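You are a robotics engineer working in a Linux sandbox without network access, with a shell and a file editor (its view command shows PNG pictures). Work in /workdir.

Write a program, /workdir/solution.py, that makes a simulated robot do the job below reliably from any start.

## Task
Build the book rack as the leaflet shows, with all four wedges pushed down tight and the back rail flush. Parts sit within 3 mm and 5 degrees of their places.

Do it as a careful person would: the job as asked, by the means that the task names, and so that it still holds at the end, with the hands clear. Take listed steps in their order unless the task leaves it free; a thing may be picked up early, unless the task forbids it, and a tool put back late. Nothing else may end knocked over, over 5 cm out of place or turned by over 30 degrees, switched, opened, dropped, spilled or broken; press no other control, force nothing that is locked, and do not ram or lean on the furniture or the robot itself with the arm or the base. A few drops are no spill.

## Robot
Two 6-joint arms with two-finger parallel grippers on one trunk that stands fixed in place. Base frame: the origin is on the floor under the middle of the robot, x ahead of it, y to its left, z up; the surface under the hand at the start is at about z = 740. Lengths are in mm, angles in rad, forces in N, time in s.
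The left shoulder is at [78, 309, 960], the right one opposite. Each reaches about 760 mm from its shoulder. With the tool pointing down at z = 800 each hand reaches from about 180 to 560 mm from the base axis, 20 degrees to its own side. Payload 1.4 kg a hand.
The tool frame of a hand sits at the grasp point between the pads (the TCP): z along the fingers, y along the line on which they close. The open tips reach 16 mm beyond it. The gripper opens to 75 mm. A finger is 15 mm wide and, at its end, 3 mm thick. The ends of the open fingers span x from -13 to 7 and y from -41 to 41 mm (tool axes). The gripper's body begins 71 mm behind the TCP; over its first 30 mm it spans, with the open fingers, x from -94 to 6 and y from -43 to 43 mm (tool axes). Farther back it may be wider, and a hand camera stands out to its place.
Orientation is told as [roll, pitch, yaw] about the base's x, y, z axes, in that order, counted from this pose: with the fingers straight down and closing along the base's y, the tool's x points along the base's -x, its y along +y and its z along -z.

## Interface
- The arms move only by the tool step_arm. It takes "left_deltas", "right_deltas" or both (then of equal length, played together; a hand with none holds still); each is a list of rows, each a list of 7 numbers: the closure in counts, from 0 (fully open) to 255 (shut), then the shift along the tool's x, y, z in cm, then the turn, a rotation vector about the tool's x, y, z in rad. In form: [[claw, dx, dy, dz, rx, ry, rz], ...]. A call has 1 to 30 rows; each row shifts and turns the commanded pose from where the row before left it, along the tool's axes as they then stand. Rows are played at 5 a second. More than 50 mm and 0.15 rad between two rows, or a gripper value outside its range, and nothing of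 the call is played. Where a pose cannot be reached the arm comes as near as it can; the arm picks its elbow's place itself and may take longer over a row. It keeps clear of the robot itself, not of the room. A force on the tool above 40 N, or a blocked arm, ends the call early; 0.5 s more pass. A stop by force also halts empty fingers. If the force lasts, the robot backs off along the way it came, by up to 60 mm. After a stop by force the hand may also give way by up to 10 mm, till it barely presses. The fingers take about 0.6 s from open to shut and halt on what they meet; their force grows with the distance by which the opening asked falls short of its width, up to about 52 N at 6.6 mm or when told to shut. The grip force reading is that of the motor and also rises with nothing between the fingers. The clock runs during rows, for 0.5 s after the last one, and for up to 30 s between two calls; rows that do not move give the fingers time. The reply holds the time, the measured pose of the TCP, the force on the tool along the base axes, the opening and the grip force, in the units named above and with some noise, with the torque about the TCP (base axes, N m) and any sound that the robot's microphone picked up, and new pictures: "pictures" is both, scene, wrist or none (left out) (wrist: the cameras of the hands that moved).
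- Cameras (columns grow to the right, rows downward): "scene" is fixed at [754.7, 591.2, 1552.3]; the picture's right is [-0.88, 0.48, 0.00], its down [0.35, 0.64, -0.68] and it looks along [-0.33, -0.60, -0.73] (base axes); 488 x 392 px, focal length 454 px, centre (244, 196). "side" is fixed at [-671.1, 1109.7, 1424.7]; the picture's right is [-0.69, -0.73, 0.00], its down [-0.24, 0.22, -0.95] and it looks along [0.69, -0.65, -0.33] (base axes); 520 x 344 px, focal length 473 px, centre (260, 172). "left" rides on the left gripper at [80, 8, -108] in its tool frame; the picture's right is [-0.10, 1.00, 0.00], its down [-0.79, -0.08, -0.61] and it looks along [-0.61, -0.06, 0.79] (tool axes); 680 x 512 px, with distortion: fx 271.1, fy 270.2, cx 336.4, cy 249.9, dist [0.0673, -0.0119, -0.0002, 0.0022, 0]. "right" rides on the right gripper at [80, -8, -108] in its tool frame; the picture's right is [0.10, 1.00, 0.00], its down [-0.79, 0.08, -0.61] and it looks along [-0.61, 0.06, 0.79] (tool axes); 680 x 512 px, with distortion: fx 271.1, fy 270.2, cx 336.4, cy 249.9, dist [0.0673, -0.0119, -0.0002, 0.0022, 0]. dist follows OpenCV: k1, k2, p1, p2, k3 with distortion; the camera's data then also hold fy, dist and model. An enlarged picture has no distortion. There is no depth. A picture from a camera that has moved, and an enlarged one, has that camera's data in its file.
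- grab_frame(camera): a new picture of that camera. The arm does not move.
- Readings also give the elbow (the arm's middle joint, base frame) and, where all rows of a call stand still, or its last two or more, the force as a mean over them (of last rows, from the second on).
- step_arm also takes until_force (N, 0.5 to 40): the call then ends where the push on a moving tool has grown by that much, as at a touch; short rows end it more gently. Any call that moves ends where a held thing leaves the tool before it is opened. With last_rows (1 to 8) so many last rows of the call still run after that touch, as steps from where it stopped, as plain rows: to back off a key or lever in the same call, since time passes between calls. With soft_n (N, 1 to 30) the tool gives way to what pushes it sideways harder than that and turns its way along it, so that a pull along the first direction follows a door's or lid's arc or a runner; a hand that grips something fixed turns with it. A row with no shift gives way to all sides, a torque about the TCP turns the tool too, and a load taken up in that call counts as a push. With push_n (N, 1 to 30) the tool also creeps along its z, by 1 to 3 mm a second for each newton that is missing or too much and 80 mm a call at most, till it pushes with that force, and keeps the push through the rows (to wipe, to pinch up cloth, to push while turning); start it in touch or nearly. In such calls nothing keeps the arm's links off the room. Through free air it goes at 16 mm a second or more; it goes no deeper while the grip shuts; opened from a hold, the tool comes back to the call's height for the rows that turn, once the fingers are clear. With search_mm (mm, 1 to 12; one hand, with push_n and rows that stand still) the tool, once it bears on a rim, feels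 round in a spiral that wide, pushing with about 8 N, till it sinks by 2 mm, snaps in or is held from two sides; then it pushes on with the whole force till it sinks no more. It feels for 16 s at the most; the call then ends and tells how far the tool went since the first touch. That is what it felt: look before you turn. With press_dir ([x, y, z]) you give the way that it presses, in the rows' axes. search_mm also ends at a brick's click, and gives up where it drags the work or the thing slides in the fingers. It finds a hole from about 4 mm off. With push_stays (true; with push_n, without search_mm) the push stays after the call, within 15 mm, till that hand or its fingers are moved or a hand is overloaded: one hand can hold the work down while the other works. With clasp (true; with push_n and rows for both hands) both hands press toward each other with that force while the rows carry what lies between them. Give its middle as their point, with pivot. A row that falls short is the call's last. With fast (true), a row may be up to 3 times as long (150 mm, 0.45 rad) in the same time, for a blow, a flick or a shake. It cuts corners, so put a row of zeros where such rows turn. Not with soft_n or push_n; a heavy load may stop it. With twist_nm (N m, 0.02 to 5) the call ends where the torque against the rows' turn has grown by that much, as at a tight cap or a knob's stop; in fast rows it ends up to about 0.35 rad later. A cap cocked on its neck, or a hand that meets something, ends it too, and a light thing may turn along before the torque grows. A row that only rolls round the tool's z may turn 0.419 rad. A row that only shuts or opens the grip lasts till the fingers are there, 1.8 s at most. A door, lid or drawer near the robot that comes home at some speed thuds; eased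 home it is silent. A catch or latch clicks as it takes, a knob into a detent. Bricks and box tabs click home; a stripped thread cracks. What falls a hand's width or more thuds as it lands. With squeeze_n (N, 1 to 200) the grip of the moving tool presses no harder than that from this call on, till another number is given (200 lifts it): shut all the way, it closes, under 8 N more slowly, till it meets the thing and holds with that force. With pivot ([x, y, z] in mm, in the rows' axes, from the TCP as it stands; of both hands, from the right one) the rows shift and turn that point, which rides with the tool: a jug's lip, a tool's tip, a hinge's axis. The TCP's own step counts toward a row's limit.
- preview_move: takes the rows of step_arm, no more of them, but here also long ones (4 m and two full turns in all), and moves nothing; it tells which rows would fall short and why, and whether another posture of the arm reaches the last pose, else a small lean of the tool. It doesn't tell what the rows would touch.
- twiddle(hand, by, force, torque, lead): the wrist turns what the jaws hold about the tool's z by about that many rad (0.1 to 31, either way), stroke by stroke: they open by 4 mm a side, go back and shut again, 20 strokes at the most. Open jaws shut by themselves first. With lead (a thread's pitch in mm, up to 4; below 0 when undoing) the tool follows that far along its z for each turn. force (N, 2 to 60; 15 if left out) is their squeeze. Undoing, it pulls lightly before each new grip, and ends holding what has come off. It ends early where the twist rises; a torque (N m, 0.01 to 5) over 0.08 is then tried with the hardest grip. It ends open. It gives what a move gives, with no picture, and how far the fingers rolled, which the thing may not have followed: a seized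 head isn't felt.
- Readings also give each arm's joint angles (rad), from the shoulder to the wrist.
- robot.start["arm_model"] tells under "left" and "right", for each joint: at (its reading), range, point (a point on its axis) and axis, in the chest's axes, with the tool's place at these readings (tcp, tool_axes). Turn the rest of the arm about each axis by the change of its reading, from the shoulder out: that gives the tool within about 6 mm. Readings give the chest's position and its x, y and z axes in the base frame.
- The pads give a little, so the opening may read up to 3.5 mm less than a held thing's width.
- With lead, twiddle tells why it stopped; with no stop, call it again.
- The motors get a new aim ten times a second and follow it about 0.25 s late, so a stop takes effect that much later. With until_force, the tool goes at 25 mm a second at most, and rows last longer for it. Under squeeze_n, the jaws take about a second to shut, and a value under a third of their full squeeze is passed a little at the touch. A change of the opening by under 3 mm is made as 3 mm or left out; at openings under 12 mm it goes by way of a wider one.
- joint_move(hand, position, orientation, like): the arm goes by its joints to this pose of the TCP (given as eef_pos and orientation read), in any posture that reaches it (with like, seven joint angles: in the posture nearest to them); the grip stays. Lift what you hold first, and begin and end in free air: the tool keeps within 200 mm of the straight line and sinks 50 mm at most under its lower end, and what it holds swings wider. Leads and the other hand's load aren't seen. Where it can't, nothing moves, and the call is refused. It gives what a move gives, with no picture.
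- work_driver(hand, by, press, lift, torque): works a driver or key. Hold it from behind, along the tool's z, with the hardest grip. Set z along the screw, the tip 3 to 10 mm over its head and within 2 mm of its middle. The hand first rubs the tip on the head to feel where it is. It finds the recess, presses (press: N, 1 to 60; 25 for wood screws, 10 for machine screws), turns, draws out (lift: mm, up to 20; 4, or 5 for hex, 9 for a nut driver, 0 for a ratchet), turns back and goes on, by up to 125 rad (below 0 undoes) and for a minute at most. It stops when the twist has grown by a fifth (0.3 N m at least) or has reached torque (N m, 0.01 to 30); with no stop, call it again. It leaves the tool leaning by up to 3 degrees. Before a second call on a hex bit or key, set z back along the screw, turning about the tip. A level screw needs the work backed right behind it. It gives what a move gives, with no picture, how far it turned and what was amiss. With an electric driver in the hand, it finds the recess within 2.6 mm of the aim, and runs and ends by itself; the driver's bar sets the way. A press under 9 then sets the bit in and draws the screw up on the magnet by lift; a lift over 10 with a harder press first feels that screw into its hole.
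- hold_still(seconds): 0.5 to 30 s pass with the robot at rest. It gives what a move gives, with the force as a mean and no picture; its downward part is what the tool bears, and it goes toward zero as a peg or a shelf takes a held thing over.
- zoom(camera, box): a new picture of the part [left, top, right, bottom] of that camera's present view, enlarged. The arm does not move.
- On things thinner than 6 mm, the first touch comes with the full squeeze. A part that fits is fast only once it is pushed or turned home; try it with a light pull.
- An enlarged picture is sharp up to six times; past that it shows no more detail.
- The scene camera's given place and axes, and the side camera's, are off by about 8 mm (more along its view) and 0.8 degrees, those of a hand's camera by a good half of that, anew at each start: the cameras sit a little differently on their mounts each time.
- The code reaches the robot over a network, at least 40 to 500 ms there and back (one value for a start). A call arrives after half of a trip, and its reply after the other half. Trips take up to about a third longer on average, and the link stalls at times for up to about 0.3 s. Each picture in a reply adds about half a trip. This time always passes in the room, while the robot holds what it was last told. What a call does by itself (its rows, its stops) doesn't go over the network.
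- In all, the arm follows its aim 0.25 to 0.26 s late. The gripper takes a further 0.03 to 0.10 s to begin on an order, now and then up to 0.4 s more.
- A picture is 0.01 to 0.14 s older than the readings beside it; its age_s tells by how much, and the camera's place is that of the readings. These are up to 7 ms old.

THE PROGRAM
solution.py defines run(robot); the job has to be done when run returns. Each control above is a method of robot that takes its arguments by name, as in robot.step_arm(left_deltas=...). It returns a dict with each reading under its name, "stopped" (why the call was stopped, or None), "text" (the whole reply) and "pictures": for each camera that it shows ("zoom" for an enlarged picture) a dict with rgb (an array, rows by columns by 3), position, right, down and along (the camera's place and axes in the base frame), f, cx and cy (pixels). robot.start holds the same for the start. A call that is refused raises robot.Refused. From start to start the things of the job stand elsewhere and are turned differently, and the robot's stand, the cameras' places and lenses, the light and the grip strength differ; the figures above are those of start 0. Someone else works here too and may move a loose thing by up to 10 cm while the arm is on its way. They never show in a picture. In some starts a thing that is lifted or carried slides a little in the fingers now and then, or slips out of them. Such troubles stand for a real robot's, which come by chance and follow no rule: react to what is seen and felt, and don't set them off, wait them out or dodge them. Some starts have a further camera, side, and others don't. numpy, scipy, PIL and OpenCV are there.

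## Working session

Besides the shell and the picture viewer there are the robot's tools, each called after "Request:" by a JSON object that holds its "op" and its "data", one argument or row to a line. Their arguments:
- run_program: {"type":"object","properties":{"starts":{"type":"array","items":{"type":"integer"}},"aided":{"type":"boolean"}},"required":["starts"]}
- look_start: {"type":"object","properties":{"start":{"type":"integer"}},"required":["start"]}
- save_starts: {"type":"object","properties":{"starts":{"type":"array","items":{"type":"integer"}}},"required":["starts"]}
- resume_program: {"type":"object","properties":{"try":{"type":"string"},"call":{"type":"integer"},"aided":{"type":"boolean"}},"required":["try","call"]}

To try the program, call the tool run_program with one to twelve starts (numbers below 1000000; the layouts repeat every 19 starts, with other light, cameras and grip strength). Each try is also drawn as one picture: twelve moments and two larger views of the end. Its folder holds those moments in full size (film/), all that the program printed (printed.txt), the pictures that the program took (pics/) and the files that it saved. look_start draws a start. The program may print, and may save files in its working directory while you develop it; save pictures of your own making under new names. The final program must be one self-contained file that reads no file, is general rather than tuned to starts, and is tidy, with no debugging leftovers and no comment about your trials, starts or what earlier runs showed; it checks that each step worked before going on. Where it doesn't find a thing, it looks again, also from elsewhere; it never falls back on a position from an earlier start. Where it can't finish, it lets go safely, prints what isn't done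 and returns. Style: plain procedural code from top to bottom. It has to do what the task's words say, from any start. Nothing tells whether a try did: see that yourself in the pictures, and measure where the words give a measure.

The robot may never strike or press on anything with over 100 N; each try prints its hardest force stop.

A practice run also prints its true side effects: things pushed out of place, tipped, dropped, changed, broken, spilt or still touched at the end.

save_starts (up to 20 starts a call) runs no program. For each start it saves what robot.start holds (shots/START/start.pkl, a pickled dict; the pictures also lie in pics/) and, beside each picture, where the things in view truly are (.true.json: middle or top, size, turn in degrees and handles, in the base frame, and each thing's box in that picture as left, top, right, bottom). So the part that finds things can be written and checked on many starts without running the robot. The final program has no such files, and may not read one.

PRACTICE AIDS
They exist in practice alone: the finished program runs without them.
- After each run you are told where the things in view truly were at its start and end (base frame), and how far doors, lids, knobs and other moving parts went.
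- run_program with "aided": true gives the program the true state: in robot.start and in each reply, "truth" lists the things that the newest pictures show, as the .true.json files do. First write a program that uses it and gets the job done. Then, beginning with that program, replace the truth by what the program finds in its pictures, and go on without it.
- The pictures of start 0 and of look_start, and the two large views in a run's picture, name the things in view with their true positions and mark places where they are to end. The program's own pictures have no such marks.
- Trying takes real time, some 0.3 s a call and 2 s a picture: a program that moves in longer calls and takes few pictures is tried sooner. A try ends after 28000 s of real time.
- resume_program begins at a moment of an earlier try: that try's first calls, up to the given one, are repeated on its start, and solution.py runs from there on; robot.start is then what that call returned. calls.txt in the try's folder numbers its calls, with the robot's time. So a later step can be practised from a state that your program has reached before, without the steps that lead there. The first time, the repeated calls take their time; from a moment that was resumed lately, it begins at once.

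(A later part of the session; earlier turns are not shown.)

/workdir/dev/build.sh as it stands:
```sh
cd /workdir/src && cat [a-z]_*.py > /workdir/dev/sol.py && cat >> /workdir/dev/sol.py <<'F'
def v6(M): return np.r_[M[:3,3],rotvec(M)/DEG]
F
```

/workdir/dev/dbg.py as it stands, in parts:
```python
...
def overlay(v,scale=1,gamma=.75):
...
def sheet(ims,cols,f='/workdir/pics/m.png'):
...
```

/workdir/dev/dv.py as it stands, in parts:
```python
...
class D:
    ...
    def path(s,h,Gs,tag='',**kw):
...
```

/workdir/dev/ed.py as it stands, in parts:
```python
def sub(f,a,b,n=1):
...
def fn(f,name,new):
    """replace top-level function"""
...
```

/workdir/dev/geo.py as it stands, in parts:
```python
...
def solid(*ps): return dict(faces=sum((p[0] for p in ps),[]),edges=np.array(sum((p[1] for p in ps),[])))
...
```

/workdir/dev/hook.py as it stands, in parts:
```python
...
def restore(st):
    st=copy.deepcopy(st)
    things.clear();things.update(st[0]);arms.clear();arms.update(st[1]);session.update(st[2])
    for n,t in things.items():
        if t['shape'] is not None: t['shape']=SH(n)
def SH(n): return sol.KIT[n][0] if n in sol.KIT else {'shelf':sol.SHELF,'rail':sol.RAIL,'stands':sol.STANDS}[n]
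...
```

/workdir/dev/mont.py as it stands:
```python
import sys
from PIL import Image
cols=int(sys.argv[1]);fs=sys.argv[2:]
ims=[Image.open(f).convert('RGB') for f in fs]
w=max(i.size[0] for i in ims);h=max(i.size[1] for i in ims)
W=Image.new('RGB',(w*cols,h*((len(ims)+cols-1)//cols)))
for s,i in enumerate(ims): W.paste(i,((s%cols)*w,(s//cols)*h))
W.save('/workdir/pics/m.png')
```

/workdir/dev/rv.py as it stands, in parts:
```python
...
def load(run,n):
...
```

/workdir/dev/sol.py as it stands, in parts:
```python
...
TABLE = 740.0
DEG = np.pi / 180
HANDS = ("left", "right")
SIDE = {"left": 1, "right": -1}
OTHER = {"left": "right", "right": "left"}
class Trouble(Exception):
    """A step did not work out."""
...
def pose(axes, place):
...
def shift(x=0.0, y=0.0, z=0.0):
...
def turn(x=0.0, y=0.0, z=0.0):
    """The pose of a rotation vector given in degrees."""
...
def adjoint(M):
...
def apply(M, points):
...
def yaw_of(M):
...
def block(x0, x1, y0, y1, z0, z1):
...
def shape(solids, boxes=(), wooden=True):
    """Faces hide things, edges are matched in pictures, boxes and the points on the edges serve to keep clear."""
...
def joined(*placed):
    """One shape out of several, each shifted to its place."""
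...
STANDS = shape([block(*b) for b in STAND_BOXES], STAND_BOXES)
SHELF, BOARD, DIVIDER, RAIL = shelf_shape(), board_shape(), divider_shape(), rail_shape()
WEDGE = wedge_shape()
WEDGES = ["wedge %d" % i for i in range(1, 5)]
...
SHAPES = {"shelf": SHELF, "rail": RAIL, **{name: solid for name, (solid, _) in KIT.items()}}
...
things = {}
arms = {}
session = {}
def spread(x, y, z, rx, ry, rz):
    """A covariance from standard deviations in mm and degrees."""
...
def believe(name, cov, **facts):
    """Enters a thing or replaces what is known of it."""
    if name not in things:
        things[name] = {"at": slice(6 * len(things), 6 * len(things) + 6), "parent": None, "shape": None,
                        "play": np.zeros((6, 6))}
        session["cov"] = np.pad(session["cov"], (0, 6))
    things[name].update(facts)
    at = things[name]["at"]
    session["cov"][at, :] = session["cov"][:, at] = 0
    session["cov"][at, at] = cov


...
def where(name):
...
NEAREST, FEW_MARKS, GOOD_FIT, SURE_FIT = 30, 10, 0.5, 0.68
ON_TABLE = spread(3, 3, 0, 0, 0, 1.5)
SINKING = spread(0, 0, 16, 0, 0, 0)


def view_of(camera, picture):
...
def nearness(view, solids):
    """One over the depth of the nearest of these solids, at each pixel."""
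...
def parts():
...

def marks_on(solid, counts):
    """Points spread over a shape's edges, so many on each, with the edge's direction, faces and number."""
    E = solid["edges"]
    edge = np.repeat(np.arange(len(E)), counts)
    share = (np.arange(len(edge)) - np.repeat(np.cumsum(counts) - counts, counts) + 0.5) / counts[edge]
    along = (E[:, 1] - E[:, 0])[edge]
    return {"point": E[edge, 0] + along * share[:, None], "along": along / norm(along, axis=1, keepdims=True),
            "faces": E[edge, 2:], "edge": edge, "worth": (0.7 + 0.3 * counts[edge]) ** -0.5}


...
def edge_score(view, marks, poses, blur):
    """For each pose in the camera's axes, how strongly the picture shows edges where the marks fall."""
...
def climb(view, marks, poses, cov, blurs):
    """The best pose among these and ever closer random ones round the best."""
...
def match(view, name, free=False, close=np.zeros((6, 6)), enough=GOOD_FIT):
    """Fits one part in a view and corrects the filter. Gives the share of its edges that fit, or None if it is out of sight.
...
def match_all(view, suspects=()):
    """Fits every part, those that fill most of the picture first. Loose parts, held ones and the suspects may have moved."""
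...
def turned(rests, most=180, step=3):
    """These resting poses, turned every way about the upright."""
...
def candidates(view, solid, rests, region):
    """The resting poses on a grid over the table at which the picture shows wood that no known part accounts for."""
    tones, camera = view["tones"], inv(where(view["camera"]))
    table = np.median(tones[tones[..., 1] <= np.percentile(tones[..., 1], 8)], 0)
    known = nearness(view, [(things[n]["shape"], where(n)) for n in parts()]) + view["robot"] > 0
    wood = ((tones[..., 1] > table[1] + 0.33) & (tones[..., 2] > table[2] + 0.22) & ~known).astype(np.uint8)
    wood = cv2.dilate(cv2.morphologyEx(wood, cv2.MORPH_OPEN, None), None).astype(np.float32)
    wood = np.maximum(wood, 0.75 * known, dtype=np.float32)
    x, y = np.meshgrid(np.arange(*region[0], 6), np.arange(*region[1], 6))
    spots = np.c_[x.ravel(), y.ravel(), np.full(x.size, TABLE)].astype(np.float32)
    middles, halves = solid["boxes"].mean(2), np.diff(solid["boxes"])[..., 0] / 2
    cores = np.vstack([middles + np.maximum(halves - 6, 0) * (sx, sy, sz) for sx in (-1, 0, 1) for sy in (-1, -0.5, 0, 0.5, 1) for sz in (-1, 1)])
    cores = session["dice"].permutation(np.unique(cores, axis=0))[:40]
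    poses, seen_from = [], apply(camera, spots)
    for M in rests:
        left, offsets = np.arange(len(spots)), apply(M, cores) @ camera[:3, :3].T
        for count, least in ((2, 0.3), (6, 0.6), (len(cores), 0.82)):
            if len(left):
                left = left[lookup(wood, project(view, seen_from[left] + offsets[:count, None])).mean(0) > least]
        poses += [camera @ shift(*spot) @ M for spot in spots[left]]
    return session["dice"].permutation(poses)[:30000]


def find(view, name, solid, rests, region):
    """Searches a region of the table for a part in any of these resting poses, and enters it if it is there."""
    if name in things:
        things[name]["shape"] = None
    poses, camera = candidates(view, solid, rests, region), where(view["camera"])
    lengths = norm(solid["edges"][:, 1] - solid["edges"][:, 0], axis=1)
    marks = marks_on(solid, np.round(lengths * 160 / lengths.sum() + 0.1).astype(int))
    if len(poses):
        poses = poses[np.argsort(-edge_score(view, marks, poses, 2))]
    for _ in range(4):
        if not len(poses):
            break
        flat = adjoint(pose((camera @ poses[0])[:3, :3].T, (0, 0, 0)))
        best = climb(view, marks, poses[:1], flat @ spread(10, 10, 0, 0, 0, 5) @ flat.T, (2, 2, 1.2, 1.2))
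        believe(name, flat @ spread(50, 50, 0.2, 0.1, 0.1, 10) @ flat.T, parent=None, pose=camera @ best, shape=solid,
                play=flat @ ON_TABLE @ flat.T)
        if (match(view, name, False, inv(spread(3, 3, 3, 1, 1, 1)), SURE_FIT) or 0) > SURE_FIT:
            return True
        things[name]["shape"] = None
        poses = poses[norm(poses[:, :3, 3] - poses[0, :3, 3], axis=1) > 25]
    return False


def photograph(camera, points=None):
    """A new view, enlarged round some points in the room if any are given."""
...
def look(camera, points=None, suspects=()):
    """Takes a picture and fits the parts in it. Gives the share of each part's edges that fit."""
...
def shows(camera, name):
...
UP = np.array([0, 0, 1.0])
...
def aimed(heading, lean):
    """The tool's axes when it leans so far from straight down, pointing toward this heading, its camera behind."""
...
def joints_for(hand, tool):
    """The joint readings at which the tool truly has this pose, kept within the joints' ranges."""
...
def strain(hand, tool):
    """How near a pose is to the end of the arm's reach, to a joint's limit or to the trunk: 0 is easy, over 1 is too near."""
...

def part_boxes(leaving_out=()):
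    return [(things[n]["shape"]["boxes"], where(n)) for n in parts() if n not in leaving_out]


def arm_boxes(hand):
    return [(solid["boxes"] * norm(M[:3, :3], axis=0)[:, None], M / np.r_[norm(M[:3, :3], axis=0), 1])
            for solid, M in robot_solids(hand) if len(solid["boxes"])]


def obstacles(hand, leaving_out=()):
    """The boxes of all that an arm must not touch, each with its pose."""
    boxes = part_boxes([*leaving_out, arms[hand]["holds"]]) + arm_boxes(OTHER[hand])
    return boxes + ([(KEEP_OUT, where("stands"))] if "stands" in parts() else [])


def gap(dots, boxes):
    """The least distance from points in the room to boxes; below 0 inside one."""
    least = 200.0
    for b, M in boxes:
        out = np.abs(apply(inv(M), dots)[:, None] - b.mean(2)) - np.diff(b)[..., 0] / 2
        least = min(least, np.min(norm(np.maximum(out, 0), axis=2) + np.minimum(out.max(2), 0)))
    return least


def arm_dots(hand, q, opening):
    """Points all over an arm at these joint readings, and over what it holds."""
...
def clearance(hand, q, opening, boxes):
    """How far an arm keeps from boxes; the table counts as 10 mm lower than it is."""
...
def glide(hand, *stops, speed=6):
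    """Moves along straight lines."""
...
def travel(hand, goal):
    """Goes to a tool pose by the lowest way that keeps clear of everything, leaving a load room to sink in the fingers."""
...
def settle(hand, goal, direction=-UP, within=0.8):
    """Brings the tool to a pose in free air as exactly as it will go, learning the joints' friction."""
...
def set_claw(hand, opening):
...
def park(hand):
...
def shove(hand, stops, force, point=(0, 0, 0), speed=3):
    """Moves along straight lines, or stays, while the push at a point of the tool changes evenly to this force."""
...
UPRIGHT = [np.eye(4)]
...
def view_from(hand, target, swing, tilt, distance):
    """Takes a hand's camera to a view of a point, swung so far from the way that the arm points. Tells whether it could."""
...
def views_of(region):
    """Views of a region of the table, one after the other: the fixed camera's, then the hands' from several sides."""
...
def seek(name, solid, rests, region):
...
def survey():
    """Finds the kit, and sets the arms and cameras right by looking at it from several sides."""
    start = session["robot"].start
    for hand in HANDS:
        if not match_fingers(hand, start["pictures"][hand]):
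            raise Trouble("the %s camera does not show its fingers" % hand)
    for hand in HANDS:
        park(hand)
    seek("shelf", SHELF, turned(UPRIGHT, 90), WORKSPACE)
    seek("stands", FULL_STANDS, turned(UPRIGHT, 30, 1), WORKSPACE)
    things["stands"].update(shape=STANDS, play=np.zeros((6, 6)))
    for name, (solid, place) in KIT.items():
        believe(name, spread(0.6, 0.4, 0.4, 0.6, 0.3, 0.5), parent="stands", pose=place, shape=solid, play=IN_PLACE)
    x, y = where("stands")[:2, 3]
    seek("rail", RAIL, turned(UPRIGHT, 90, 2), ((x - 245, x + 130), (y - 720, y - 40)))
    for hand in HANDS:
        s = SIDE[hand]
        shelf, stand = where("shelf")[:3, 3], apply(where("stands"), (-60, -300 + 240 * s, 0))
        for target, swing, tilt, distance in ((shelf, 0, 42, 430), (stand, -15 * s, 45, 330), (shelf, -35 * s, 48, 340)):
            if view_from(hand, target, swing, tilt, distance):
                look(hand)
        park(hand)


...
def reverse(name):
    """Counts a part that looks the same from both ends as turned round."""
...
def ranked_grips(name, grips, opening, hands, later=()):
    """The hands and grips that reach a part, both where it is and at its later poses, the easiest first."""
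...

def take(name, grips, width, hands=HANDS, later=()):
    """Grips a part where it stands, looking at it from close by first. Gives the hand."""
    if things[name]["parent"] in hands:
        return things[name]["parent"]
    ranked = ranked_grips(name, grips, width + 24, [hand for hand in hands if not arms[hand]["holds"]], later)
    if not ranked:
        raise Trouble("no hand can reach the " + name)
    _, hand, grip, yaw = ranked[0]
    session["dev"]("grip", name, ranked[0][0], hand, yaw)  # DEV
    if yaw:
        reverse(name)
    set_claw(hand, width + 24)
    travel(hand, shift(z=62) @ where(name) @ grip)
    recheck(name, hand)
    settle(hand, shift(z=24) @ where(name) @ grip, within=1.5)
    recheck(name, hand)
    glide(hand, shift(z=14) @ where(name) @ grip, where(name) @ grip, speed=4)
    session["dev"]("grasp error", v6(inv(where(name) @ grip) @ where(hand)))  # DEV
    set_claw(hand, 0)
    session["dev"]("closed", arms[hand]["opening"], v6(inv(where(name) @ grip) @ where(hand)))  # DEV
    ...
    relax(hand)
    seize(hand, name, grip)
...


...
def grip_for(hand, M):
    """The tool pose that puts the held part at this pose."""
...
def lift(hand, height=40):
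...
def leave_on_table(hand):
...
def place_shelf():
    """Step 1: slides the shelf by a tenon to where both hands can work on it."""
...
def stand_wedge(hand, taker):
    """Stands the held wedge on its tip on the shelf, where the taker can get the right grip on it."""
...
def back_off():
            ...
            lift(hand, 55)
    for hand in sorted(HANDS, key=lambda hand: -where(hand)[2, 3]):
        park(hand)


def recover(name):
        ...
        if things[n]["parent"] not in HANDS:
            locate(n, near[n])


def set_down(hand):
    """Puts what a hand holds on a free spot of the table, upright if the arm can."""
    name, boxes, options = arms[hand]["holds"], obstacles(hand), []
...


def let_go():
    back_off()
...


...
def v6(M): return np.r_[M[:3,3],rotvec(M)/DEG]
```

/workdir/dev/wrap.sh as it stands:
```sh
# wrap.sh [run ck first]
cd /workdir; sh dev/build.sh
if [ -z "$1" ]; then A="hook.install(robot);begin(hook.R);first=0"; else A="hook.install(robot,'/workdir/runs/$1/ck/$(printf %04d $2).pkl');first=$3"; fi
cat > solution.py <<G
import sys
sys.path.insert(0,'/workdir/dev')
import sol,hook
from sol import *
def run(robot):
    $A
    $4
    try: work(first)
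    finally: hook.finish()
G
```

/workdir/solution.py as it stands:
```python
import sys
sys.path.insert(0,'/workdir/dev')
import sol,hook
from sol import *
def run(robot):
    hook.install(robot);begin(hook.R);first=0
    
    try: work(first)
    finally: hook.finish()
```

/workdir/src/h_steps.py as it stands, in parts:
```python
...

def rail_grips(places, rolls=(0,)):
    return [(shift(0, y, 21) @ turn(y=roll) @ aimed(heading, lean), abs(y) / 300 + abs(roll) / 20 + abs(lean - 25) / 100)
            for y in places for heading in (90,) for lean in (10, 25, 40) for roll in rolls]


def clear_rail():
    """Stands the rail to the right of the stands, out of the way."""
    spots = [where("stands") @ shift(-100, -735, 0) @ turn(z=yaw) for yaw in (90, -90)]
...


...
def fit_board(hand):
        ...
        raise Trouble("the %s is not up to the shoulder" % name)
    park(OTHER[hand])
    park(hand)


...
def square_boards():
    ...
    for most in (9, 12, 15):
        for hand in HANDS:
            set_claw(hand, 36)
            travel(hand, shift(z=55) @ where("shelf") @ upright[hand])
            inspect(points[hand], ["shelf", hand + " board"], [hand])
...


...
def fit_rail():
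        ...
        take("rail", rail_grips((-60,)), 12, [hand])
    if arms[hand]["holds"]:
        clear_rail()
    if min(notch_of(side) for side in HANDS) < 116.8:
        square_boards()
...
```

View /workdir/pics/m.png

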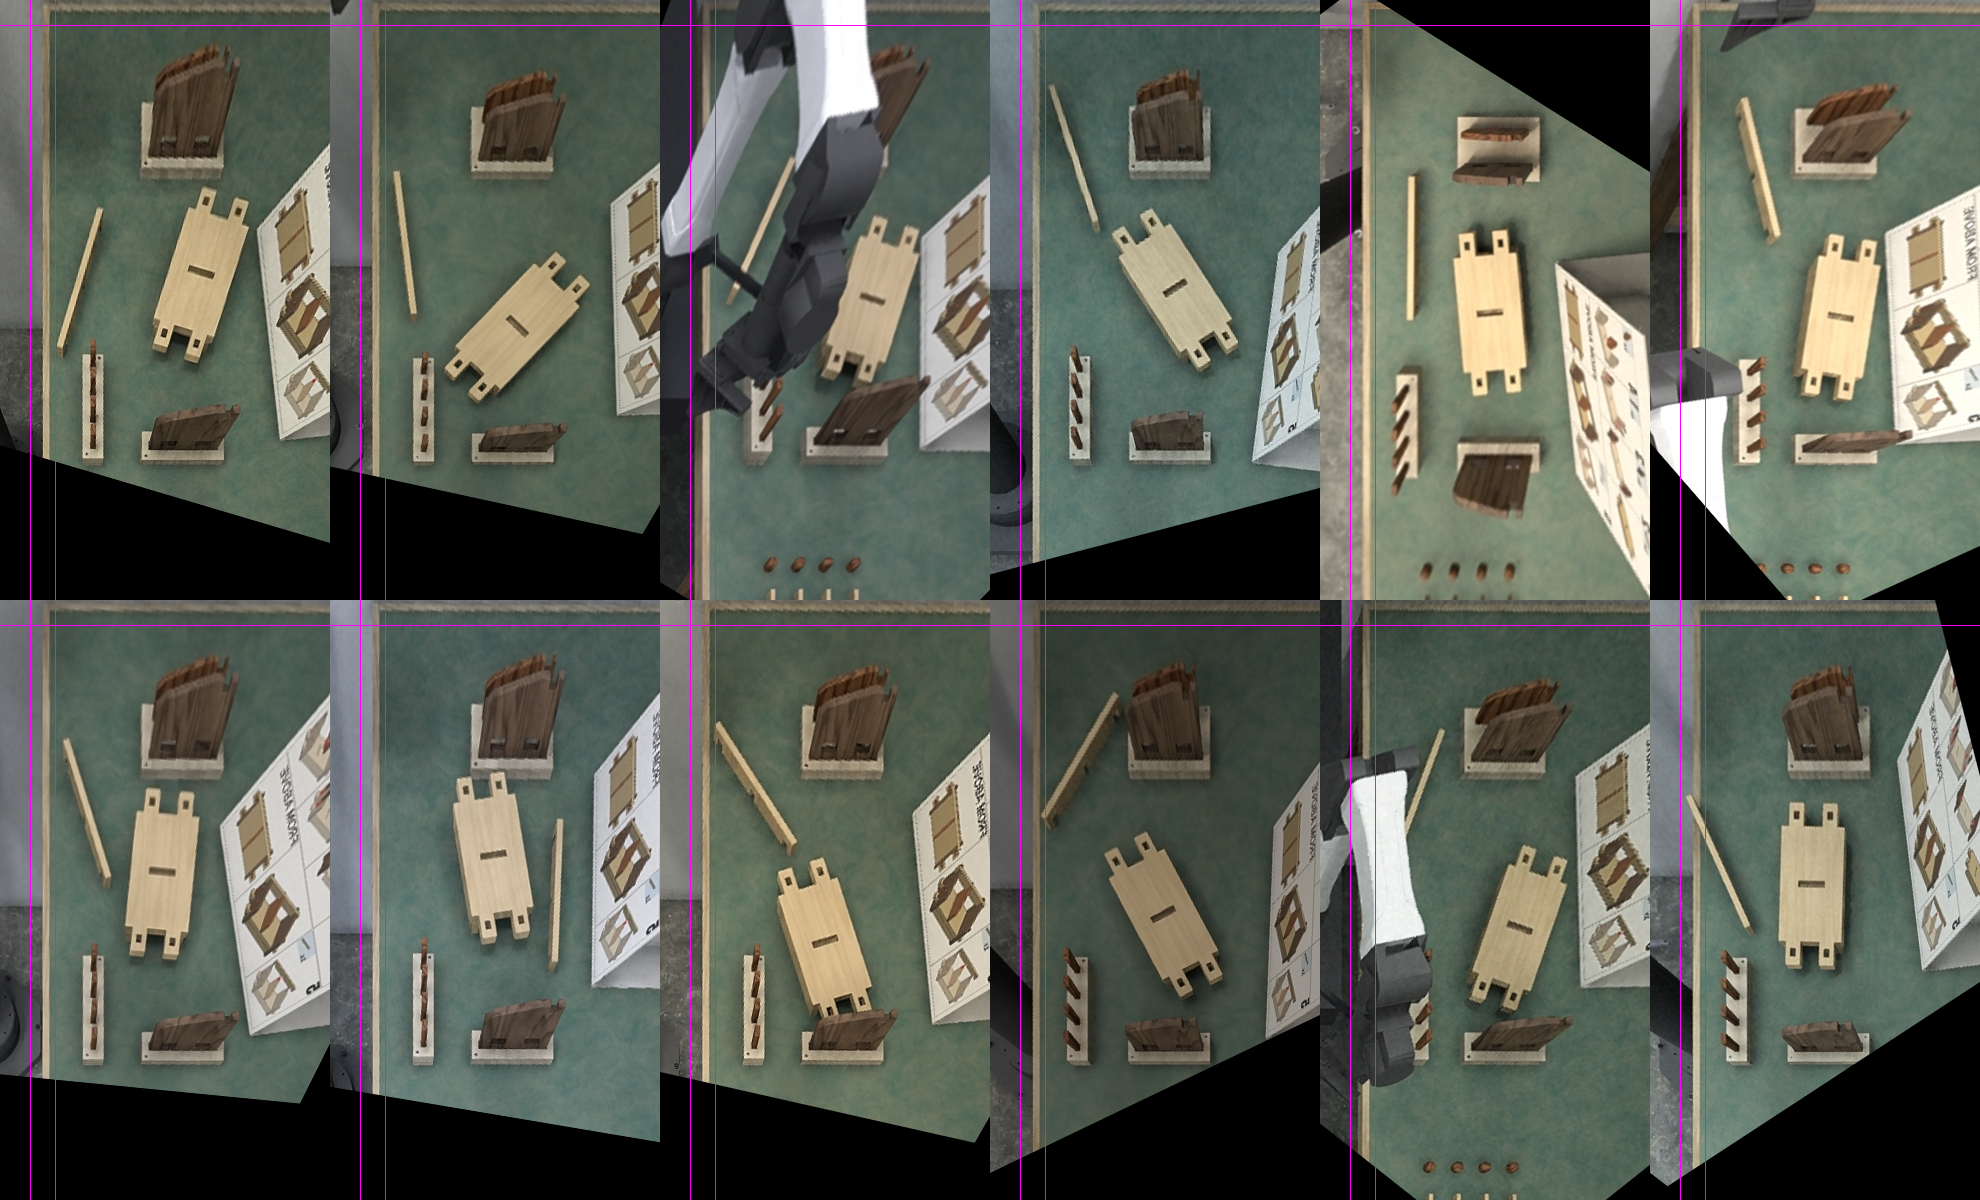

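```bash
cd /workdir; cp -r src /workdir/dev/src_033; cat dev/ed.py; cat > /tmp/e.py <<'E'
import sys;sys.path.insert(0,'/workdir/dev')
from ed import *
sub('a_geo','''SHELF, BOARD, DIVIDER, RAIL =''','''TABLE_RIM = shape([block(-330, -250, -950, 900, -1, 0), block(-330, 500, -950, -868, -1, 0)])
SHELF, BOARD, DIVIDER, RAIL =''')
# vision
sub('d_vision','''def marks_on(solid, counts):''','''def part_boxes(leaving_out=()):
    return [(things[n]["shape"]["boxes"], where(n)) for n in parts() if n not in leaving_out]


def gap(dots, boxes):
    """The least distance from points in the room to boxes; below 0 inside one."""
    least = 200.0
    for b, M in boxes:
        out = np.abs(apply(inv(M), dots)[:, None] - b.mean(2)) - np.diff(b)[..., 0] / 2
        least = min(least, np.min(norm(np.maximum(out, 0), axis=2) + np.minimum(out.max(2), 0)))
    return least


def marks_on(solid, counts):''')
sub('e_motion','''def part_boxes(leaving_out=()):
    return [(things[n]["shape"]["boxes"], where(n)) for n in parts() if n not in leaving_out]


''','')
sub('e_motion','''def gap(dots, boxes):
    """The least distance from points in the room to boxes; below 0 inside one."""
    least = 200.0
    for b, M in boxes:
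        out = np.abs(apply(inv(M), dots)[:, None] - b.mean(2)) - np.diff(b)[..., 0] / 2
        least = min(least, np.min(norm(np.maximum(out, 0), axis=2) + np.minimum(out.max(2), 0)))
    return least


''','')
sub('d_vision','''    known = nearness(view, [(things[n]["shape"], where(n)) for n in parts()]) + view["robot"] > 0
''','''    solids = [(things[n]["shape"], where(n)) for n in parts()] + [(TABLE_RIM, where(n)) for n in parts() if n == "stands"]
    known = nearness(view, solids) + view["robot"] > 0
''')
fn('d_vision','find','''def find(view, name, solid, rests, region):
    """Searches a region of the table for a part in any of these resting poses, and enters it if it is there."""
    poses, camera, taken = candidates(view, solid, rests, region), where(view["camera"]), part_boxes()
    lengths = norm(solid["edges"][:, 1] - solid["edges"][:, 0], axis=1)
    marks = marks_on(solid, np.round(lengths * 160 / lengths.sum() + 0.1).astype(int))
    if len(poses):
        poses = poses[np.argsort(-edge_score(view, marks, poses, 2))]
    found = []
    while len(poses) and len(found) < 6:
        flat = adjoint(pose((camera @ poses[0])[:3, :3].T, (0, 0, 0)))
        best = camera @ climb(view, marks, poses[:1], flat @ spread(10, 10, 0, 0, 0, 5) @ flat.T, (2, 2, 1.2, 1.2))
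        facts = {"cov": flat @ spread(50, 50, 0.2, 0.1, 0.1, 10) @ flat.T, "play": flat @ ON_TABLE @ flat.T,
                 "parent": None, "pose": best, "shape": solid}
        believe(name, **facts)
        fit = gap(apply(best, solid["dots"]), taken) > -8 and match(view, name, close=FOUND, enough=1)
        found.append((fit or 0, facts))
        poses = poses[norm((poses - poses[0])[:, :3] * (60, 60, 60, 1), axis=(1, 2)) > 30]
    if found:
        believe(name, **max(found, key=lambda option: option[0])[1])
        if max(fit for fit, _ in found) > SURE_FIT and (match(view, name, close=FOUND, enough=SURE_FIT) or 0) > SURE_FIT:
            return True
        things[name]["shape"] = None
    return False
''')
sub('d_vision','''SINKING = spread(0, 0, 16, 0, 0, 0)
''','''SINKING = spread(0, 0, 16, 0, 0, 0)
FOUND = inv(spread(3, 3, 3, 1, 1, 1))
''')
fn('e_motion','park','''def park(*hands):
    for hand in hands:
        goal = shift(100, 580, 1000) @ aimed(50, 8) if hand == "left" else shift(250, -295, 1000) @ aimed(0, 8)
        if np.abs(joints_for(hand, goal) - arms[hand]["q"]).max() > 4 * DEG:
            travel(hand, goal)
''')
fn('f_steps','seek','''def seek(name, solid, rests, *regions):
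    """Looks for a part in one region after the other, from all sides if need be."""
    if name in things:
        things[name]["shape"] = None
    for region in regions:
        for view in views_of(region):
            match_all(view)
            if find(view, name, solid, rests, region):
                return park(*HANDS)
    raise Trouble("the %s was not found" % name)


def table_top():
    """The region of the table in which loose parts can be."""
    return where("stands")[:2, 3:] + [(-245, 150), (-860, 190)]
''')
sub('f_steps','''    for hand in HANDS:
        park(hand)
    seek("shelf"''','''    park(*HANDS)
    seek("shelf"''')
sub('f_steps','''    x, y = where("stands")[:2, 3]
    seek("rail", RAIL, turned(UPRIGHT, 90, 2), ((x - 245, x + 130), (y - 720, y - 40)))
''','''    seek("rail", RAIL, turned(UPRIGHT, 90, 2), table_top() + [(0, 0), (140, -230)], table_top())
''')
sub('g_hands','''def take(name, grips, width, hands=HANDS, later=()):''','''def take(name, grips, width, hands=HANDS, later=(), spare=24):''')
sub('g_hands','''ranked_grips(name, grips, width + 24,''','''ranked_grips(name, grips, width + spare,''')
sub('g_hands','''set_claw(hand, width + 24)''','''set_claw(hand, width + spare)''')
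fn('h_steps','rail_grips','''def rail_grips(places, rolls=(0,)):
    return [(shift(0, y, 21 if roll else 17.6) @ turn(y=roll) @ aimed(90, lean), abs(y) / 300 + abs(roll) / 20 + abs(lean - 25) / 100)
            for y in places for lean in (10, 25, 40) for roll in rolls]
''')
s=open('/workdir/src/h_steps.py').read()
s=s.replace('''    park(OTHER[hand])
    park(hand)
''','''    park(OTHER[hand], hand)
''').replace('''    for hand in HANDS:
        park(hand)
''','''    park(*HANDS)
''').replace('''    if arms[hand]["holds"]:
        clear_rail()
''','''    clear_rail()
''')
open('/workdir/src/h_steps.py','w').write(s)
E
python3 /tmp/e.py; sh dev/build.sh; grep -n "def sub" -A12 dev/ed.py | head -5
```

```text
def sub(f,a,b,n=1):
    f='/workdir/src/'+f
    s=open(f).read();assert a in s,(f,a);assert n==0 or s.count(a)==n,(f,a,s.count(a));open(f,'w').write(s.replace(a,b))
def fn(f,name,new):
    """replace top-level function"""
    import re
    f='/workdir/src/'+f
    s=open(f).read();m=re.search(r'^def %s\(.*?(?=^\S|\Z)'%name,s[:],re.S|re.M)
    i=s.index('def %s('%name);i=re.search(r'^def %s\('%name,s,re.M).start();m=re.search(r'\n\n\n(?=\S)|\n*\Z',s[i:]);j=i+m.start()
    open(f,'w').write(s[:i]+new.strip('\n')+s[j:] if new.strip() else s[:i]+s[j:].lstrip('\n'))
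def add(f,new):
    f='/workdir/src/'+f
    s=open(f).read().rstrip('\n');open(f,'w').write(s+'\n\n\n'+new.strip('\n')+'\n\n\n')
1:def sub(f,a,b,n=1):
2-    f='/workdir/src/'+f
3-    s=open(f).read();assert a in s,(f,a);assert n==0 or s.count(a)==n,(f,a,s.count(a));open(f,'w').write(s.replace(a,b))
4-def fn(f,name,new):
5-    """replace top-level function"""Traceback (most recent call last):
  File "/tmp/e.py", line 3, in <module>
    sub('a_geo','''SHELF, BOARD, DIVIDER, RAIL =''','''TABLE_RIM = shape([block(-330, -250, -950, 900, -1, 0), block(-330, 500, -950, -868, -1, 0)])
    ~~~^^^^^^^^^^^^^^^^^^^^^^^^^^^^^^^^^^^^^^^^^^^^^^^^^^^^^^^^^^^^^^^^^^^^^^^^^^^^^^^^^^^^^^^^^^^^^^^^^^^^^^^^^^^^^^^^^^^^^^^^^^^^^^^^^^^^^^^^^^^^^
    SHELF, BOARD, DIVIDER, RAIL =''')
    ^^^^^^^^^^^^^^^^^^^^^^^^^^^^^^^^^
  File "/workdir/dev/ed.py", line 3, in sub
    s=open(f).read();assert a in s,(f,a);assert n==0 or s.count(a)==n,(f,a,s.count(a));open(f,'w').write(s.replace(a,b))
      ~~~~^^^
FileNotFoundError: [Errno 2] No such file or directory: '/workdir/src/a_geo'
```

```bash
cd /workdir; sed -i "s#f='/workdir/src/'+f#f='/workdir/src/'+f.replace('.py','')+'.py'#" dev/ed.py; sed -i 's/    while len(poses) and len(found) < 6:/    while len(poses) and len(found) < 6 and all(fit < 0.83 for fit, _ in found):/' /tmp/e.py; python3 /tmp/e.py; cat > /tmp/e.py <<'E'
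import sys;sys.path.insert(0,'/workdir/dev')
from ed import *
fn('i_run','locate','''def resting(name):
    """The ways in which a part can rest on the table, upright first."""
    tips = [turn(y=90), turn(y=-90)] if name == "rail" else [turn(x=90), turn(x=-90)]
    if name in WEDGES:
        tips = [turn(y=90), turn(y=-90), turn(x=86), turn(x=-86)]
    return UPRIGHT + [shift(z=-apply(M, SHAPES[name]["dots"])[:, 2].min()) @ M for M in tips if name != "shelf"]


def locate(name, near):
    """Finds a part again: where it was last, or round a point, or anywhere on the table. What sits on it has gone with it."""
    spot = apply(where(name), SHAPES[name]["dots"]).mean(0)
    for hand, swing in product(sorted(HANDS, key=lambda hand: -SIDE[hand] * spot[1]), (0, 30)):
        if name in parts() and not arms[hand]["holds"] and view_from(hand, spot, -swing * SIDE[hand], 42, 330):
            seen = shows(hand, name)
            park(hand)
            if seen:
                return
    riders = [n for n in SHAPES if things[n]["parent"] == name]
    solid = joined((SHAPES[name], np.eye(4)), *[(SHAPES[n], things[n]["pose"]) for n in riders if n not in WEDGES])
    rests = turned([turn(z=yaw_of(where("shelf"))) @ M for M in resting(name)], 90 if name in ("shelf", "rail", *WEDGES) else 180)
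    for n in riders:
        things[n]["shape"] = None
    top = table_top()
    seek(name, solid, rests, np.clip(near[:2, None] + (-160, 160), top[:, :1], top[:, 1:]), top)
    for n in (name, *riders):
        things[n]["shape"] = SHAPES[n]
    things[name]["fallen"] = where(name)[2, 2] < 0.5


def fallen_grips(name):
    """Grips on a lying part, with the fingertips just clear of the table, and its width between them."""
    M = where(name)
    if name == "rail":
        spots, width, ways = [(0, y, 14) for y in (-90, -60, -30, 30, 60, 90)], 28, product((90, -90), (10, 25, 40))
    else:
        spots, width = {"divider": ([(58, 0, 83)], 4)}.get(name, ([(61, 0, 111.5)], 10))
        ways = [(180, 45), (180, 35), (0, -25), (0, -10)]
    if name in WEDGES:
        spots, width = [(0, 0, 58)], 10 if abs(M[2, 1]) > 0.5 else 17.5
    grips = []
    for (swing, lean), spot in product(ways, apply(M, spots)):
        tip = shift(*spot[:2], TABLE + 1.2 + 6 * abs(np.sin(lean * DEG)))
        tool = tip @ aimed(np.arctan2(M[1, 2], M[0, 2]) / DEG + swing, lean) @ shift(z=-16)
        grips.append((inv(M) @ tool, norm(spot - M[:3, 3]) / 300 + abs(lean - 40) / 150))
    return grips, width


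def hand_over(giver):
    """Holds the rail upright in the air, where the other hand takes it by its faces."""
    taker, options = OTHER[giver], []
    if inv(things["rail"]["pose"])[1, 3] < 0:
        reverse("rail")
    grips = rail_grips((-50, -80, -110))
    for x, y, z, yaw in product((300, 360, 420, 480), (-100, 0, 100), (920, 980), range(0, 360, 15)):
        M = shift(x, y, z) @ turn(z=yaw)
        cost = max(strain(giver, grip_for(giver, M)), min(strain(taker, M @ grip) for grip, _ in grips[3:6]))
        options.append((cost - SIDE[giver] * M[1, 1], cost, M))
    boxes = obstacles(giver)
    for _, cost, M in sorted(options, key=lambda option: option[0]):
        if cost < 0.9 and clearance(giver, joints_for(giver, grip_for(giver, M)), 28, boxes) > 25:
            break
    else:
        raise Trouble("there is no place to hand the rail over")
    session["dev"]("handover", cost, v6(M))  # DEV
    travel(giver, grip_for(giver, M))
    look(giver)
    take("rail", grips, 12, [taker])
    arms[giver]["holds"] = None
    set_claw(giver, 60)
    glide(giver, where(giver) @ shift(z=-50))
    park(giver)


def set_down(hand, taker, grip):
    """Puts what a hand holds on a free spot of the table where the taker can get this grip, upright if the arm can."""
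    name, boxes, (xs, ys) = arms[hand]["holds"], obstacles(hand), table_top() + (40, -40)
    for rest in resting(name):
        spots = [shift(x, y, TABLE) @ turn(z=yaw) @ rest
                 for x, y, yaw in product(np.linspace(*xs, 7), np.linspace(*ys, 16), range(0, 360, 30))]
        costs = [max(strain(hand, grip_for(hand, M)), strain(taker, M @ inv(rest) @ grip)) for M in spots]
        free = (spots[i] for i in np.argsort(costs) if costs[i] < 1
                and clearance(hand, joints_for(hand, grip_for(hand, shift(z=10) @ spots[i])), 40, boxes) > 18)
        spot = next(free, None)
        if spot is not None:
            break
    else:
        raise Trouble("there is no place to put the %s down" % name)
    session["dev"]("spot", v6(spot))  # DEV
    travel(hand, grip_for(hand, shift(z=36) @ spot))
    for height in (20, 8):
        look(hand)
        settle(hand, grip_for(hand, shift(z=height) @ spot), within=1.3)
    shove(hand, [grip_for(hand, shift(z=-2) @ spot)], -1 * UP, speed=2)
    session["dev"]("stood", v6(inv(spot) @ where(name)))  # DEV
    leave_on_table(hand)
    lift(hand)
    look(hand)
    park(hand)


def stand_up(name):
    """Picks up a part that has fallen over and stands it on the table again."""
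    grips, width = fallen_grips(name)
    hand = take(name, grips, width, spare=14)
    lift(hand)
    if name == "rail" and arms[hand]["opening"] > 20:
        hand_over(hand)
        hand = OTHER[hand]
    things[name]["fallen"] = False
    if name in WEDGES:
        stand_wedge(hand, hand)
    elif name != "rail" or hand == "left":
        set_down(hand, "left" if name == "left board" else "right", shift(z=50) @ aimed(90 * (name == "rail"), 25))
''')
s=open('/workdir/src/i_run.py').read()
i=s.rindex('def set_down(hand):');j=s.index('def let_go():')
s=s[:i]+s[j:]
s=s.replace('''            set_down(hand)
''','''            set_down(hand, hand, aimed(0, 25))
''').replace('''            locate(n, near[n])
''','''            locate(n, near[n])
    if things[name]["fallen"]:
        stand_up(name)
''').replace('''    for hand in sorted(HANDS, key=lambda hand: -where(hand)[2, 3]):
        park(hand)
''','''    park(*sorted(HANDS, key=lambda hand: -where(hand)[2, 3]))
''')
open('/workdir/src/i_run.py','w').write(s)
sub('c_filter','''"play": np.zeros((6, 6))}''','''"play": np.zeros((6, 6)), "fallen": False}''')
E
python3 /tmp/e.py; sh dev/build.sh; cat > /tmp/t.py <<'E'
import sys,time;sys.path.insert(0,'/workdir/dev')
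import sol,dbg,hook,rv
from sol import *
ims=[]
for n in (56,58,60,62):
    v=rv.load('033_start137',n);things['rail']['shape']=None
    top=table_top();near=np.array([560,-60,0.])
    rests=turned([turn(z=yaw_of(where("shelf"))) @ M for M in resting('rail')],90)
    t=time.time();r=find(v,'rail',RAIL,rests,np.clip(near[:2, None] + (-160, 160), top[:, :1], top[:, 1:]));print(n,r,dbg.lg(v),dbg.v6(where('rail')),apply(where('rail'),(0,0,14)),round(time.time()-t,1))
    ims.append(dbg.overlay(v))
    if r and n==56:
        g,w=fallen_grips('rail');print([(round(c,2),h,y) for c,h,_,y in ranked_grips('rail',g,w+14,HANDS)])
        for h in HANDS: print([round(strain(h,where('rail')@G),2) for G,_ in g])
v=rv.load('033_start138',7)
t=time.time();r=find(v,'rail',RAIL,turned(UPRIGHT,90,2),table_top() + [(0, 0), (140, -230)]);print(r,dbg.lg(v),time.time()-t);ims.append(dbg.overlay(v))
dbg.sheet(ims,3)
E
python3 /tmp/t.py
```

```text
56 True rail:87/4/0.96/0 rail:87/4/0.96/0 [570.18 -63.91 745.98  -6.82 -89.8   -6.84] [556.34 -61.8  745.98] 0.4
[]
[np.float64(3.63), np.float64(3.32), np.float64(3.02), np.float64(2.5), np.float64(2.28), np.float64(2.08), np.float64(2.92), np.float64(2.65), np.float64(2.41), np.float64(2.0), np.float64(1.83), np.float64(1.69), np.float64(2.29), np.float64(2.07), np.float64(1.88), np.float64(1.59), np.float64(1.49), np.float64(1.42), np.float64(3.66), np.float64(3.34), np.float64(3.05), np.float64(2.52), np.float64(2.3), np.float64(2.09), np.float64(4.43), np.float64(4.08), np.float64(3.74), np.float64(3.12), np.float64(2.84), np.float64(2.59), np.float64(5.25), np.float64(4.87), np.float64(4.5), np.float64(3.81), np.float64(3.49), np.float64(3.19)]
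[np.float64(0.91), np.float64(1.1), np.float64(1.27), np.float64(1.85), np.float64(2.21), np.float64(2.58), np.float64(1.6), np.float64(1.65), np.float64(1.94), np.float64(2.68), np.float64(3.07), np.float64(3.48), np.float64(2.18), np.float64(2.37), np.float64(2.75), np.float64(3.55), np.float64(3.97), np.float64(4.4), np.float64(0.62), np.float64(0.88), np.float64(1.17), np.float64(1.82), np.float64(2.18), np.float64(2.55), np.float64(0.09), np.float64(0.29), np.float64(0.52), np.float64(1.06), np.float64(1.37), np.float64(1.7), 0, 0, 0, np.float64(0.39), np.float64(0.65), np.float64(0.93)]
58 True rail:43/3/1.00/0 rail:43/3/1.00/0 [570.1  -63.69 745.97  -6.77 -89.82  -6.74] [556.26 -61.6  745.97] 0.3
60 True rail:66/4/0.90/0 rail:66/4/0.90/0 [569.99 -63.94 745.94  -6.73 -89.81  -6.72] [556.15 -61.86 745.95] 0.4
62 True rail:34/2/0.95/0 rail:34/2/0.95/0 [569.83 -63.93 745.99  -6.81 -89.82  -6.81] [555.99 -61.82 745.99] 0.3
False  0.4273812770843506
```

```bash
cd /workdir; cat > /tmp/e.py <<'E'
import sys;sys.path.insert(0,'/workdir/dev')
from ed import *
sub('i_run','''    grips, width = fallen_grips(name)
    hand = take(name, grips, width, spare=14)
''','''    grips, width = fallen_grips(name)
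    if name == "rail" and things["left board"]["parent"] == "stands" and not ranked_grips(name, grips, width + 14, HANDS):
        place_shelf()
    hand = take(name, grips, width, spare=14)
''')
sub('i_run','''(-90, -60, -30, 30, 60, 90)''','''(-132, -90, -60, -30, 30, 60, 90, 132)''')
sub('i_run','''norm(spot - M[:3, 3]) / 300 +''','''(norm(spot - M[:3, 3]) / 130) ** 2 +''')
E
python3 /tmp/e.py; sed -i "s/        if t\['shape'\] is not None: t\['shape'\]=SH(n)/        t.setdefault('fallen',False)\n        if t['shape'] is not None: t['shape']=SH(n)/" dev/hook.py; sed -n 33,40p runs/033_start137/calls.txt | cut -c1-150; sh dev/wrap.sh 033_start137 35 1 "sol.STEPS[3:]=[];sol.attempt(None,lambda:recover('rail'),())"; cat solution.py
```

```text
33 79.2 s step_arm
34 79.2 s grab_frame
35 85.5 s step_arm
36 86.3 s step_arm
37 87.2 s step_arm
38 88.7 s step_arm
39 91.5 s step_arm
40 92.9 s step_arm
import sys
sys.path.insert(0,'/workdir/dev')
import sol,hook
from sol import *
def run(robot):
    hook.install(robot,'/workdir/runs/033_start137/ck/0035.pkl');first=1
    sol.STEPS[3:]=[];sol.attempt(None,lambda:recover('rail'),())
    try: work(first)
    finally: hook.finish()
```

Request:
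{"op": "resume_program", "data": {
  "try": "033_start137",
  "call": 35
}}

```text
start 137: the program ran to its end; ended at 779 s after 252 calls; force stops 0; side effects: none; picture: runs/034_start137/film.png
truly, at the start (base frame, mm): maple shelf middle [474.0, -95.0, 759.0], turned -99.0 degrees; walnut end board middle [515.0, 255.0, 806.0], turned -90.0 degrees; walnut end board middle [515.0, -315.0, 806.0], turned -90.0 degrees; cherry wedge middle [340.0, 260.0, 782.0], turned -90.0 degrees; cherry wedge middle [340.0, 210.0, 782.0], turned -90.0 degrees; cherry wedge middle [340.0, 160.0, 782.0], turned -90.0 degrees; cherry wedge middle [340.0, 110.0, 782.0], turned -90.0 degrees; cherry divider middle [515.0, -385.0, 793.0], turned -90.0 degrees; notched back rail middle [600.0, -39.0, 754.0], turned 92.0 degrees
truly, at the end (base frame, mm): maple shelf middle [351.0, -123.0, 759.0], turned -90.0 degrees; walnut end board middle [515.0, 255.0, 806.0], turned -90.0 degrees; walnut end board middle [515.0, -315.0, 806.0], turned -90.0 degrees; cherry wedge middle [340.0, 260.0, 782.0], turned -90.0 degrees; cherry wedge middle [340.0, 210.0, 782.0], turned -90.0 degrees; cherry wedge middle [340.0, 160.0, 782.0], turned -90.0 degrees; cherry wedge middle [340.0, 110.0, 782.0], turned -90.0 degrees; cherry divider middle [515.0, -385.0, 793.0], turned -90.0 degrees; notched back rail middle [467.0, -482.0, 746.0], turned 0.0 degrees; grooved post middle [370.0, 730.0, 826.0], turned -180.0 degrees; notched strip middle [370.0, 600.0, 748.0], turned -90.0 degrees; cherry cap middle [370.0, 490.0, 749.0], turned -90.0 degrees; grooved post middle [435.0, 730.0, 826.0], turned 90.0 degrees; notched strip middle [425.0, 600.0, 748.0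], turned -90.0 degrees; cherry cap middle [425.0, 490.0, 749.0], turned -90.0 degrees; notched strip middle [480.0, 600.0, 748.0], turned -90.0 degrees
Trouble: the left hand missed the rail
Trouble: the left hand missed the rail
Trouble: the left hand missed the rail
Trouble: the left hand missed the rail
Trouble: the right hand has no clear way
Trouble: the left hand missed the rail
Trouble: the left hand missed the rail
Trouble: the left hand missed the rail
Not done: clear the rail away, set the shelf in place
calls 287 pics 41 t 779.3 real 899
```

```bash
cd /workdir; grep -v ' settle ' runs/034_start137/dev.txt | sed -n 8,60p | cut -c1-200
```

```text
55 144 grip shelf 0.0 right 0
58 154 see right camera shelf:242/4/0.95/1 rail:37/0/1.00/0 stands:27/0/1.00/4 leftB:35/0/0.72/0 rightB:34/1/1.00/1
61 160 see right camera shelf:220/4/0.93/0 stands:63/0/0.94/2 rail:29/0/0.99/0 leftB:26/0/0.68/2 rightB:60/1/0.71/0
62 163 grasp error [-0.5  -0.22 -1.21  0.04 -0.06 -0.  ]
63 165 closed 27.8 [-0.85 -0.15 -1.04 -0.01 -0.05 -0.1 ]
66 172 dragged [-1.91 -1.33 -0.03  0.28  0.43 -0.37]
70 176 see right camera shelf:233/15/0.95/2 rail:125/2/1.00/1 stands:83/1/1.00/2 w1:12/0/1.00/1
71 183 shelf off 1.65 0.71
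71 183 grip rail 0.65 right 0
74 190 see right camera shelf:291/3/0.94/1 rail:125/1/1.00/3 stands:72/0/0.86/1 leftB:30/0/0.75/1 w1:27/0/0.84/0 w2:20/0/0.74/0 w3:19/0/0.83/1 w4:17/0/0.65/0
78 199 see right camera shelf:255/2/0.76/1 shelf:255/4/0.77/2 rail:139/3/0.91/4 stands:38/0/0.84/1 leftB:28/0/0.92/2 w1:25/0/0.90/1 w2:23/0/0.83/0 w3:20/0/0.80/1 w4:20/0/0.71/1
79 202 grasp error [-2.05 -1.38 -2.18  0.07 -0.07  0.17]
80 203 closed 26.6 [-2.07 -1.51 -2.32 -0.01 -0.08  0.08]
82 206 handover 0.72 [360. 100. 920.   0.   0. 135.]
85 218 see right camera stands:143/5/0.98/6 rail:136/11/0.80/4 rail:136/28/0.80/3 rail:136/87/0.87/1 leftB:62/0/1.00/1 w1:60/0/0.99/1 w2:47/0/0.94/1 w3:31/0/0.98/0 w4:25/0/0.90/0
85 218 grip rail 0.25 left 180
89 230 see left camera stands:112/3/1.00/1 rail:112/2/1.00/3 leftB:53/0/0.86/1 shelf:41/0/1.00/1 w1:26/0/0.96/0 w2:26/0/0.97/1 w3:22/0/0.97/0 w4:22/0/0.97/0
93 238 see left camera stands:117/2/0.99/0 rail:113/4/0.98/1 shelf:85/0/1.00/0 leftB:44/0/0.82/0 w1:28/0/0.96/0 w2:28/0/0.97/0 w3:25/0/0.97/0 w4:24/0/0.96/0
94 242 grasp error [ -5.6    3.09 -28.81   0.85  -3.68  -1.68]
95 243 closed 0.0 [ -6.86   1.76 -25.97   0.84  -2.89  -1.16]
95 243 TROUBLE the left hand missed the rail
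95 243 CHECKPOINT trouble real 223
108 276 see left camera shelf:285/4/0.83/1 shelf:285/7/0.83/1 rail:47/2/1.00/9 rightB:36/0/0.91/1 stands:28/0/0.95/1 divider:28/0/0.90/1
110 286 shelf off 2.24 0.59
111 288 handover 0.72 [360. 100. 920.   0.   0. 135.]
114 299 see right camera stands:140/5/0.99/1 rail:134/1/0.78/1 rail:134/24/0.85/0 rail:134/81/0.84/0 leftB:63/0/1.00/1 w1:61/0/1.00/1 w2:48/0/0.98/0 w3:30/0/0.98/0 w4:25/0/0.90/0
114 299 grip rail 0.39 left 180
118 309 see left camera stands:102/3/0.98/1 rail:129/2/1.00/1 leftB:56/0/0.85/2 shelf:29/0/0.94/1 w1:26/0/0.94/0 w2:26/0/0.97/0 w3:22/0/0.97/0 w4:22/0/0.97/0
122 317 see left camera stands:110/2/0.98/0 rail:120/3/0.94/1 shelf:76/0/0.99/0 leftB:49/0/0.89/1 w1:30/0/0.98/0 w2:28/0/0.97/0 w3:25/0/0.97/0 w4:24/0/0.97/0
123 321 grasp error [-14.1    3.06 -28.62   0.49  -6.26  -1.5 ]
124 322 closed 0.0 [-14.54 -12.83 -28.86   3.39  -5.91  -2.24]
124 322 TROUBLE the left hand missed the rail
124 322 CHECKPOINT trouble real 324
137 355 see left camera shelf:286/3/0.81/1 shelf:286/6/0.81/1 rail:47/1/1.00/5 rightB:37/0/0.93/1 stands:29/0/0.99/1 divider:28/0/0.86/1
139 364 shelf off 2.35 0.58
140 367 handover 0.72 [360. 100. 920.   0.   0. 135.]
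143 377 see right camera stands:139/5/0.99/1 rail:134/1/0.75/1 rail:134/24/0.82/1 rail:134/82/0.81/1 rail:134/97/0.83/0 leftB:64/0/1.00/0 w1:61/0/0.99/1 w2:47/0/0.98/0 w3:32/0/0.99/0 w4:25/0/0.91/0
143 377 grip rail 0.38 left 180
147 388 see left camera stands:100/3/1.00/1 rail:127/1/1.00/2 leftB:55/0/0.85/1 shelf:33/0/0.95/1 w1:26/0/0.94/0 w2:26/0/0.98/0 w3:22/0/0.97/0 w4:22/0/0.97/0
151 397 see left camera stands:106/2/1.00/0 rail:118/3/1.00/3 shelf:75/0/1.00/0 leftB:48/0/0.88/1 w1:29/0/0.96/0 w2:28/0/0.97/0 w3:26/0/0.97/0 w4:24/0/0.98/0
152 401 grasp error [-12.77  -0.74 -29.86   0.98  -7.15  -2.43]
153 402 closed 0.0 [-13.32 -13.97 -29.71   3.37  -6.73  -3.05]
153 402 TROUBLE the left hand missed the rail
153 402 CHECKPOINT trouble real 426
166 434 see left camera shelf:291/3/0.82/1 shelf:291/6/0.82/1 rail:47/2/1.00/5 rightB:38/0/0.94/0 stands:28/0/0.95/1 divider:28/0/0.88/1
168 443 shelf off 2.42 0.58
169 446 handover 0.72 [360. 100. 920.   0.   0. 135.]
172 456 see right camera stands:140/5/0.99/0 rail:134/1/0.74/0 rail:134/24/0.86/1 MOVED:0/0/0.00/0 leftB:62/0/0.97/0 w1:61/0/0.99/0 w2:47/0/0.98/0 w3:31/0/0.98/0 w4:26/0/0.91/0
172 456 grip rail 0.34 left 180
176 467 see left camera stands:102/3/1.00/0 rail:124/2/1.00/2 leftB:56/0/0.87/1 shelf:33/0/1.00/0 w1:26/0/0.96/0 w2:26/0/0.97/0 w3:23/0/0.97/0 w4:22/0/0.97/0
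180 475 see left camera stands:110/2/1.00/0 rail:118/4/1.00/1 shelf:77/0/1.00/0 leftB:49/0/0.84/1 w1:29/0/0.96/0 w2:28/0/0.97/0 w3:26/0/0.97/0 w4:24/0/0.98/0
181 479 grasp error [-12.88   0.73 -29.29   0.95  -6.51  -1.89]
182 480 closed 0.0 [-13.1  -13.98 -29.63   3.7   -6.36  -2.77]
```

```bash
cd /workdir; python3 dev/lg.py runs/034_start137 89 95 2>&1 | cut -c1-260; python3 dev/mont.py 2 runs/034_start137/ov/0085.jpg runs/034_start137/ov/0093.jpg $(ls runs/034_start137/film/*.png | sed -n '4p;5p')
```

```text
90 233 left 11 [327.   68.9 963.6] q [ 45.53  18.1   86.5   76.23 114.4   91.64] cmd-q [-0.35  0.75  0.56 -0.96  0.5   0.25] [-2.7  3.6  1.1] 35.9 {}
91 236 left 11 [329.3  68.  961.9] q [ 45.51  18.25  86.73  75.48 114.69  91.73] cmd-q [-0.43  0.88  0.48 -0.53  0.37  0.29] [-0.4  0.8  3.2] 35.9 {}
92 238 left 11 [328.7  68.7 960.2] q [ 45.44  18.24  87.12  75.36 114.57  92.08] cmd-q [-0.37  1.01  0.24 -0.49  0.54 -0.07] [-1.   1.1  1.8] 35.9 {}
94 242 left 10 [333.5  67.2 942.3] q [ 44.84  18.34  91.01  69.68 114.12  89.81] cmd-q [-0.68  1.9   1.24 -1.59  0.34 -0.16] [-2.6  1.1  7.1] 35.9 {}
95 243 left 3 [334.   67.5 941.6] q [ 44.78  18.53  90.92  69.72 114.18  89.75] cmd-q [-0.62  1.71  1.32 -1.62  0.29 -0.1 ] [-1.1 -0.8  5.3] 0.0 {}
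```

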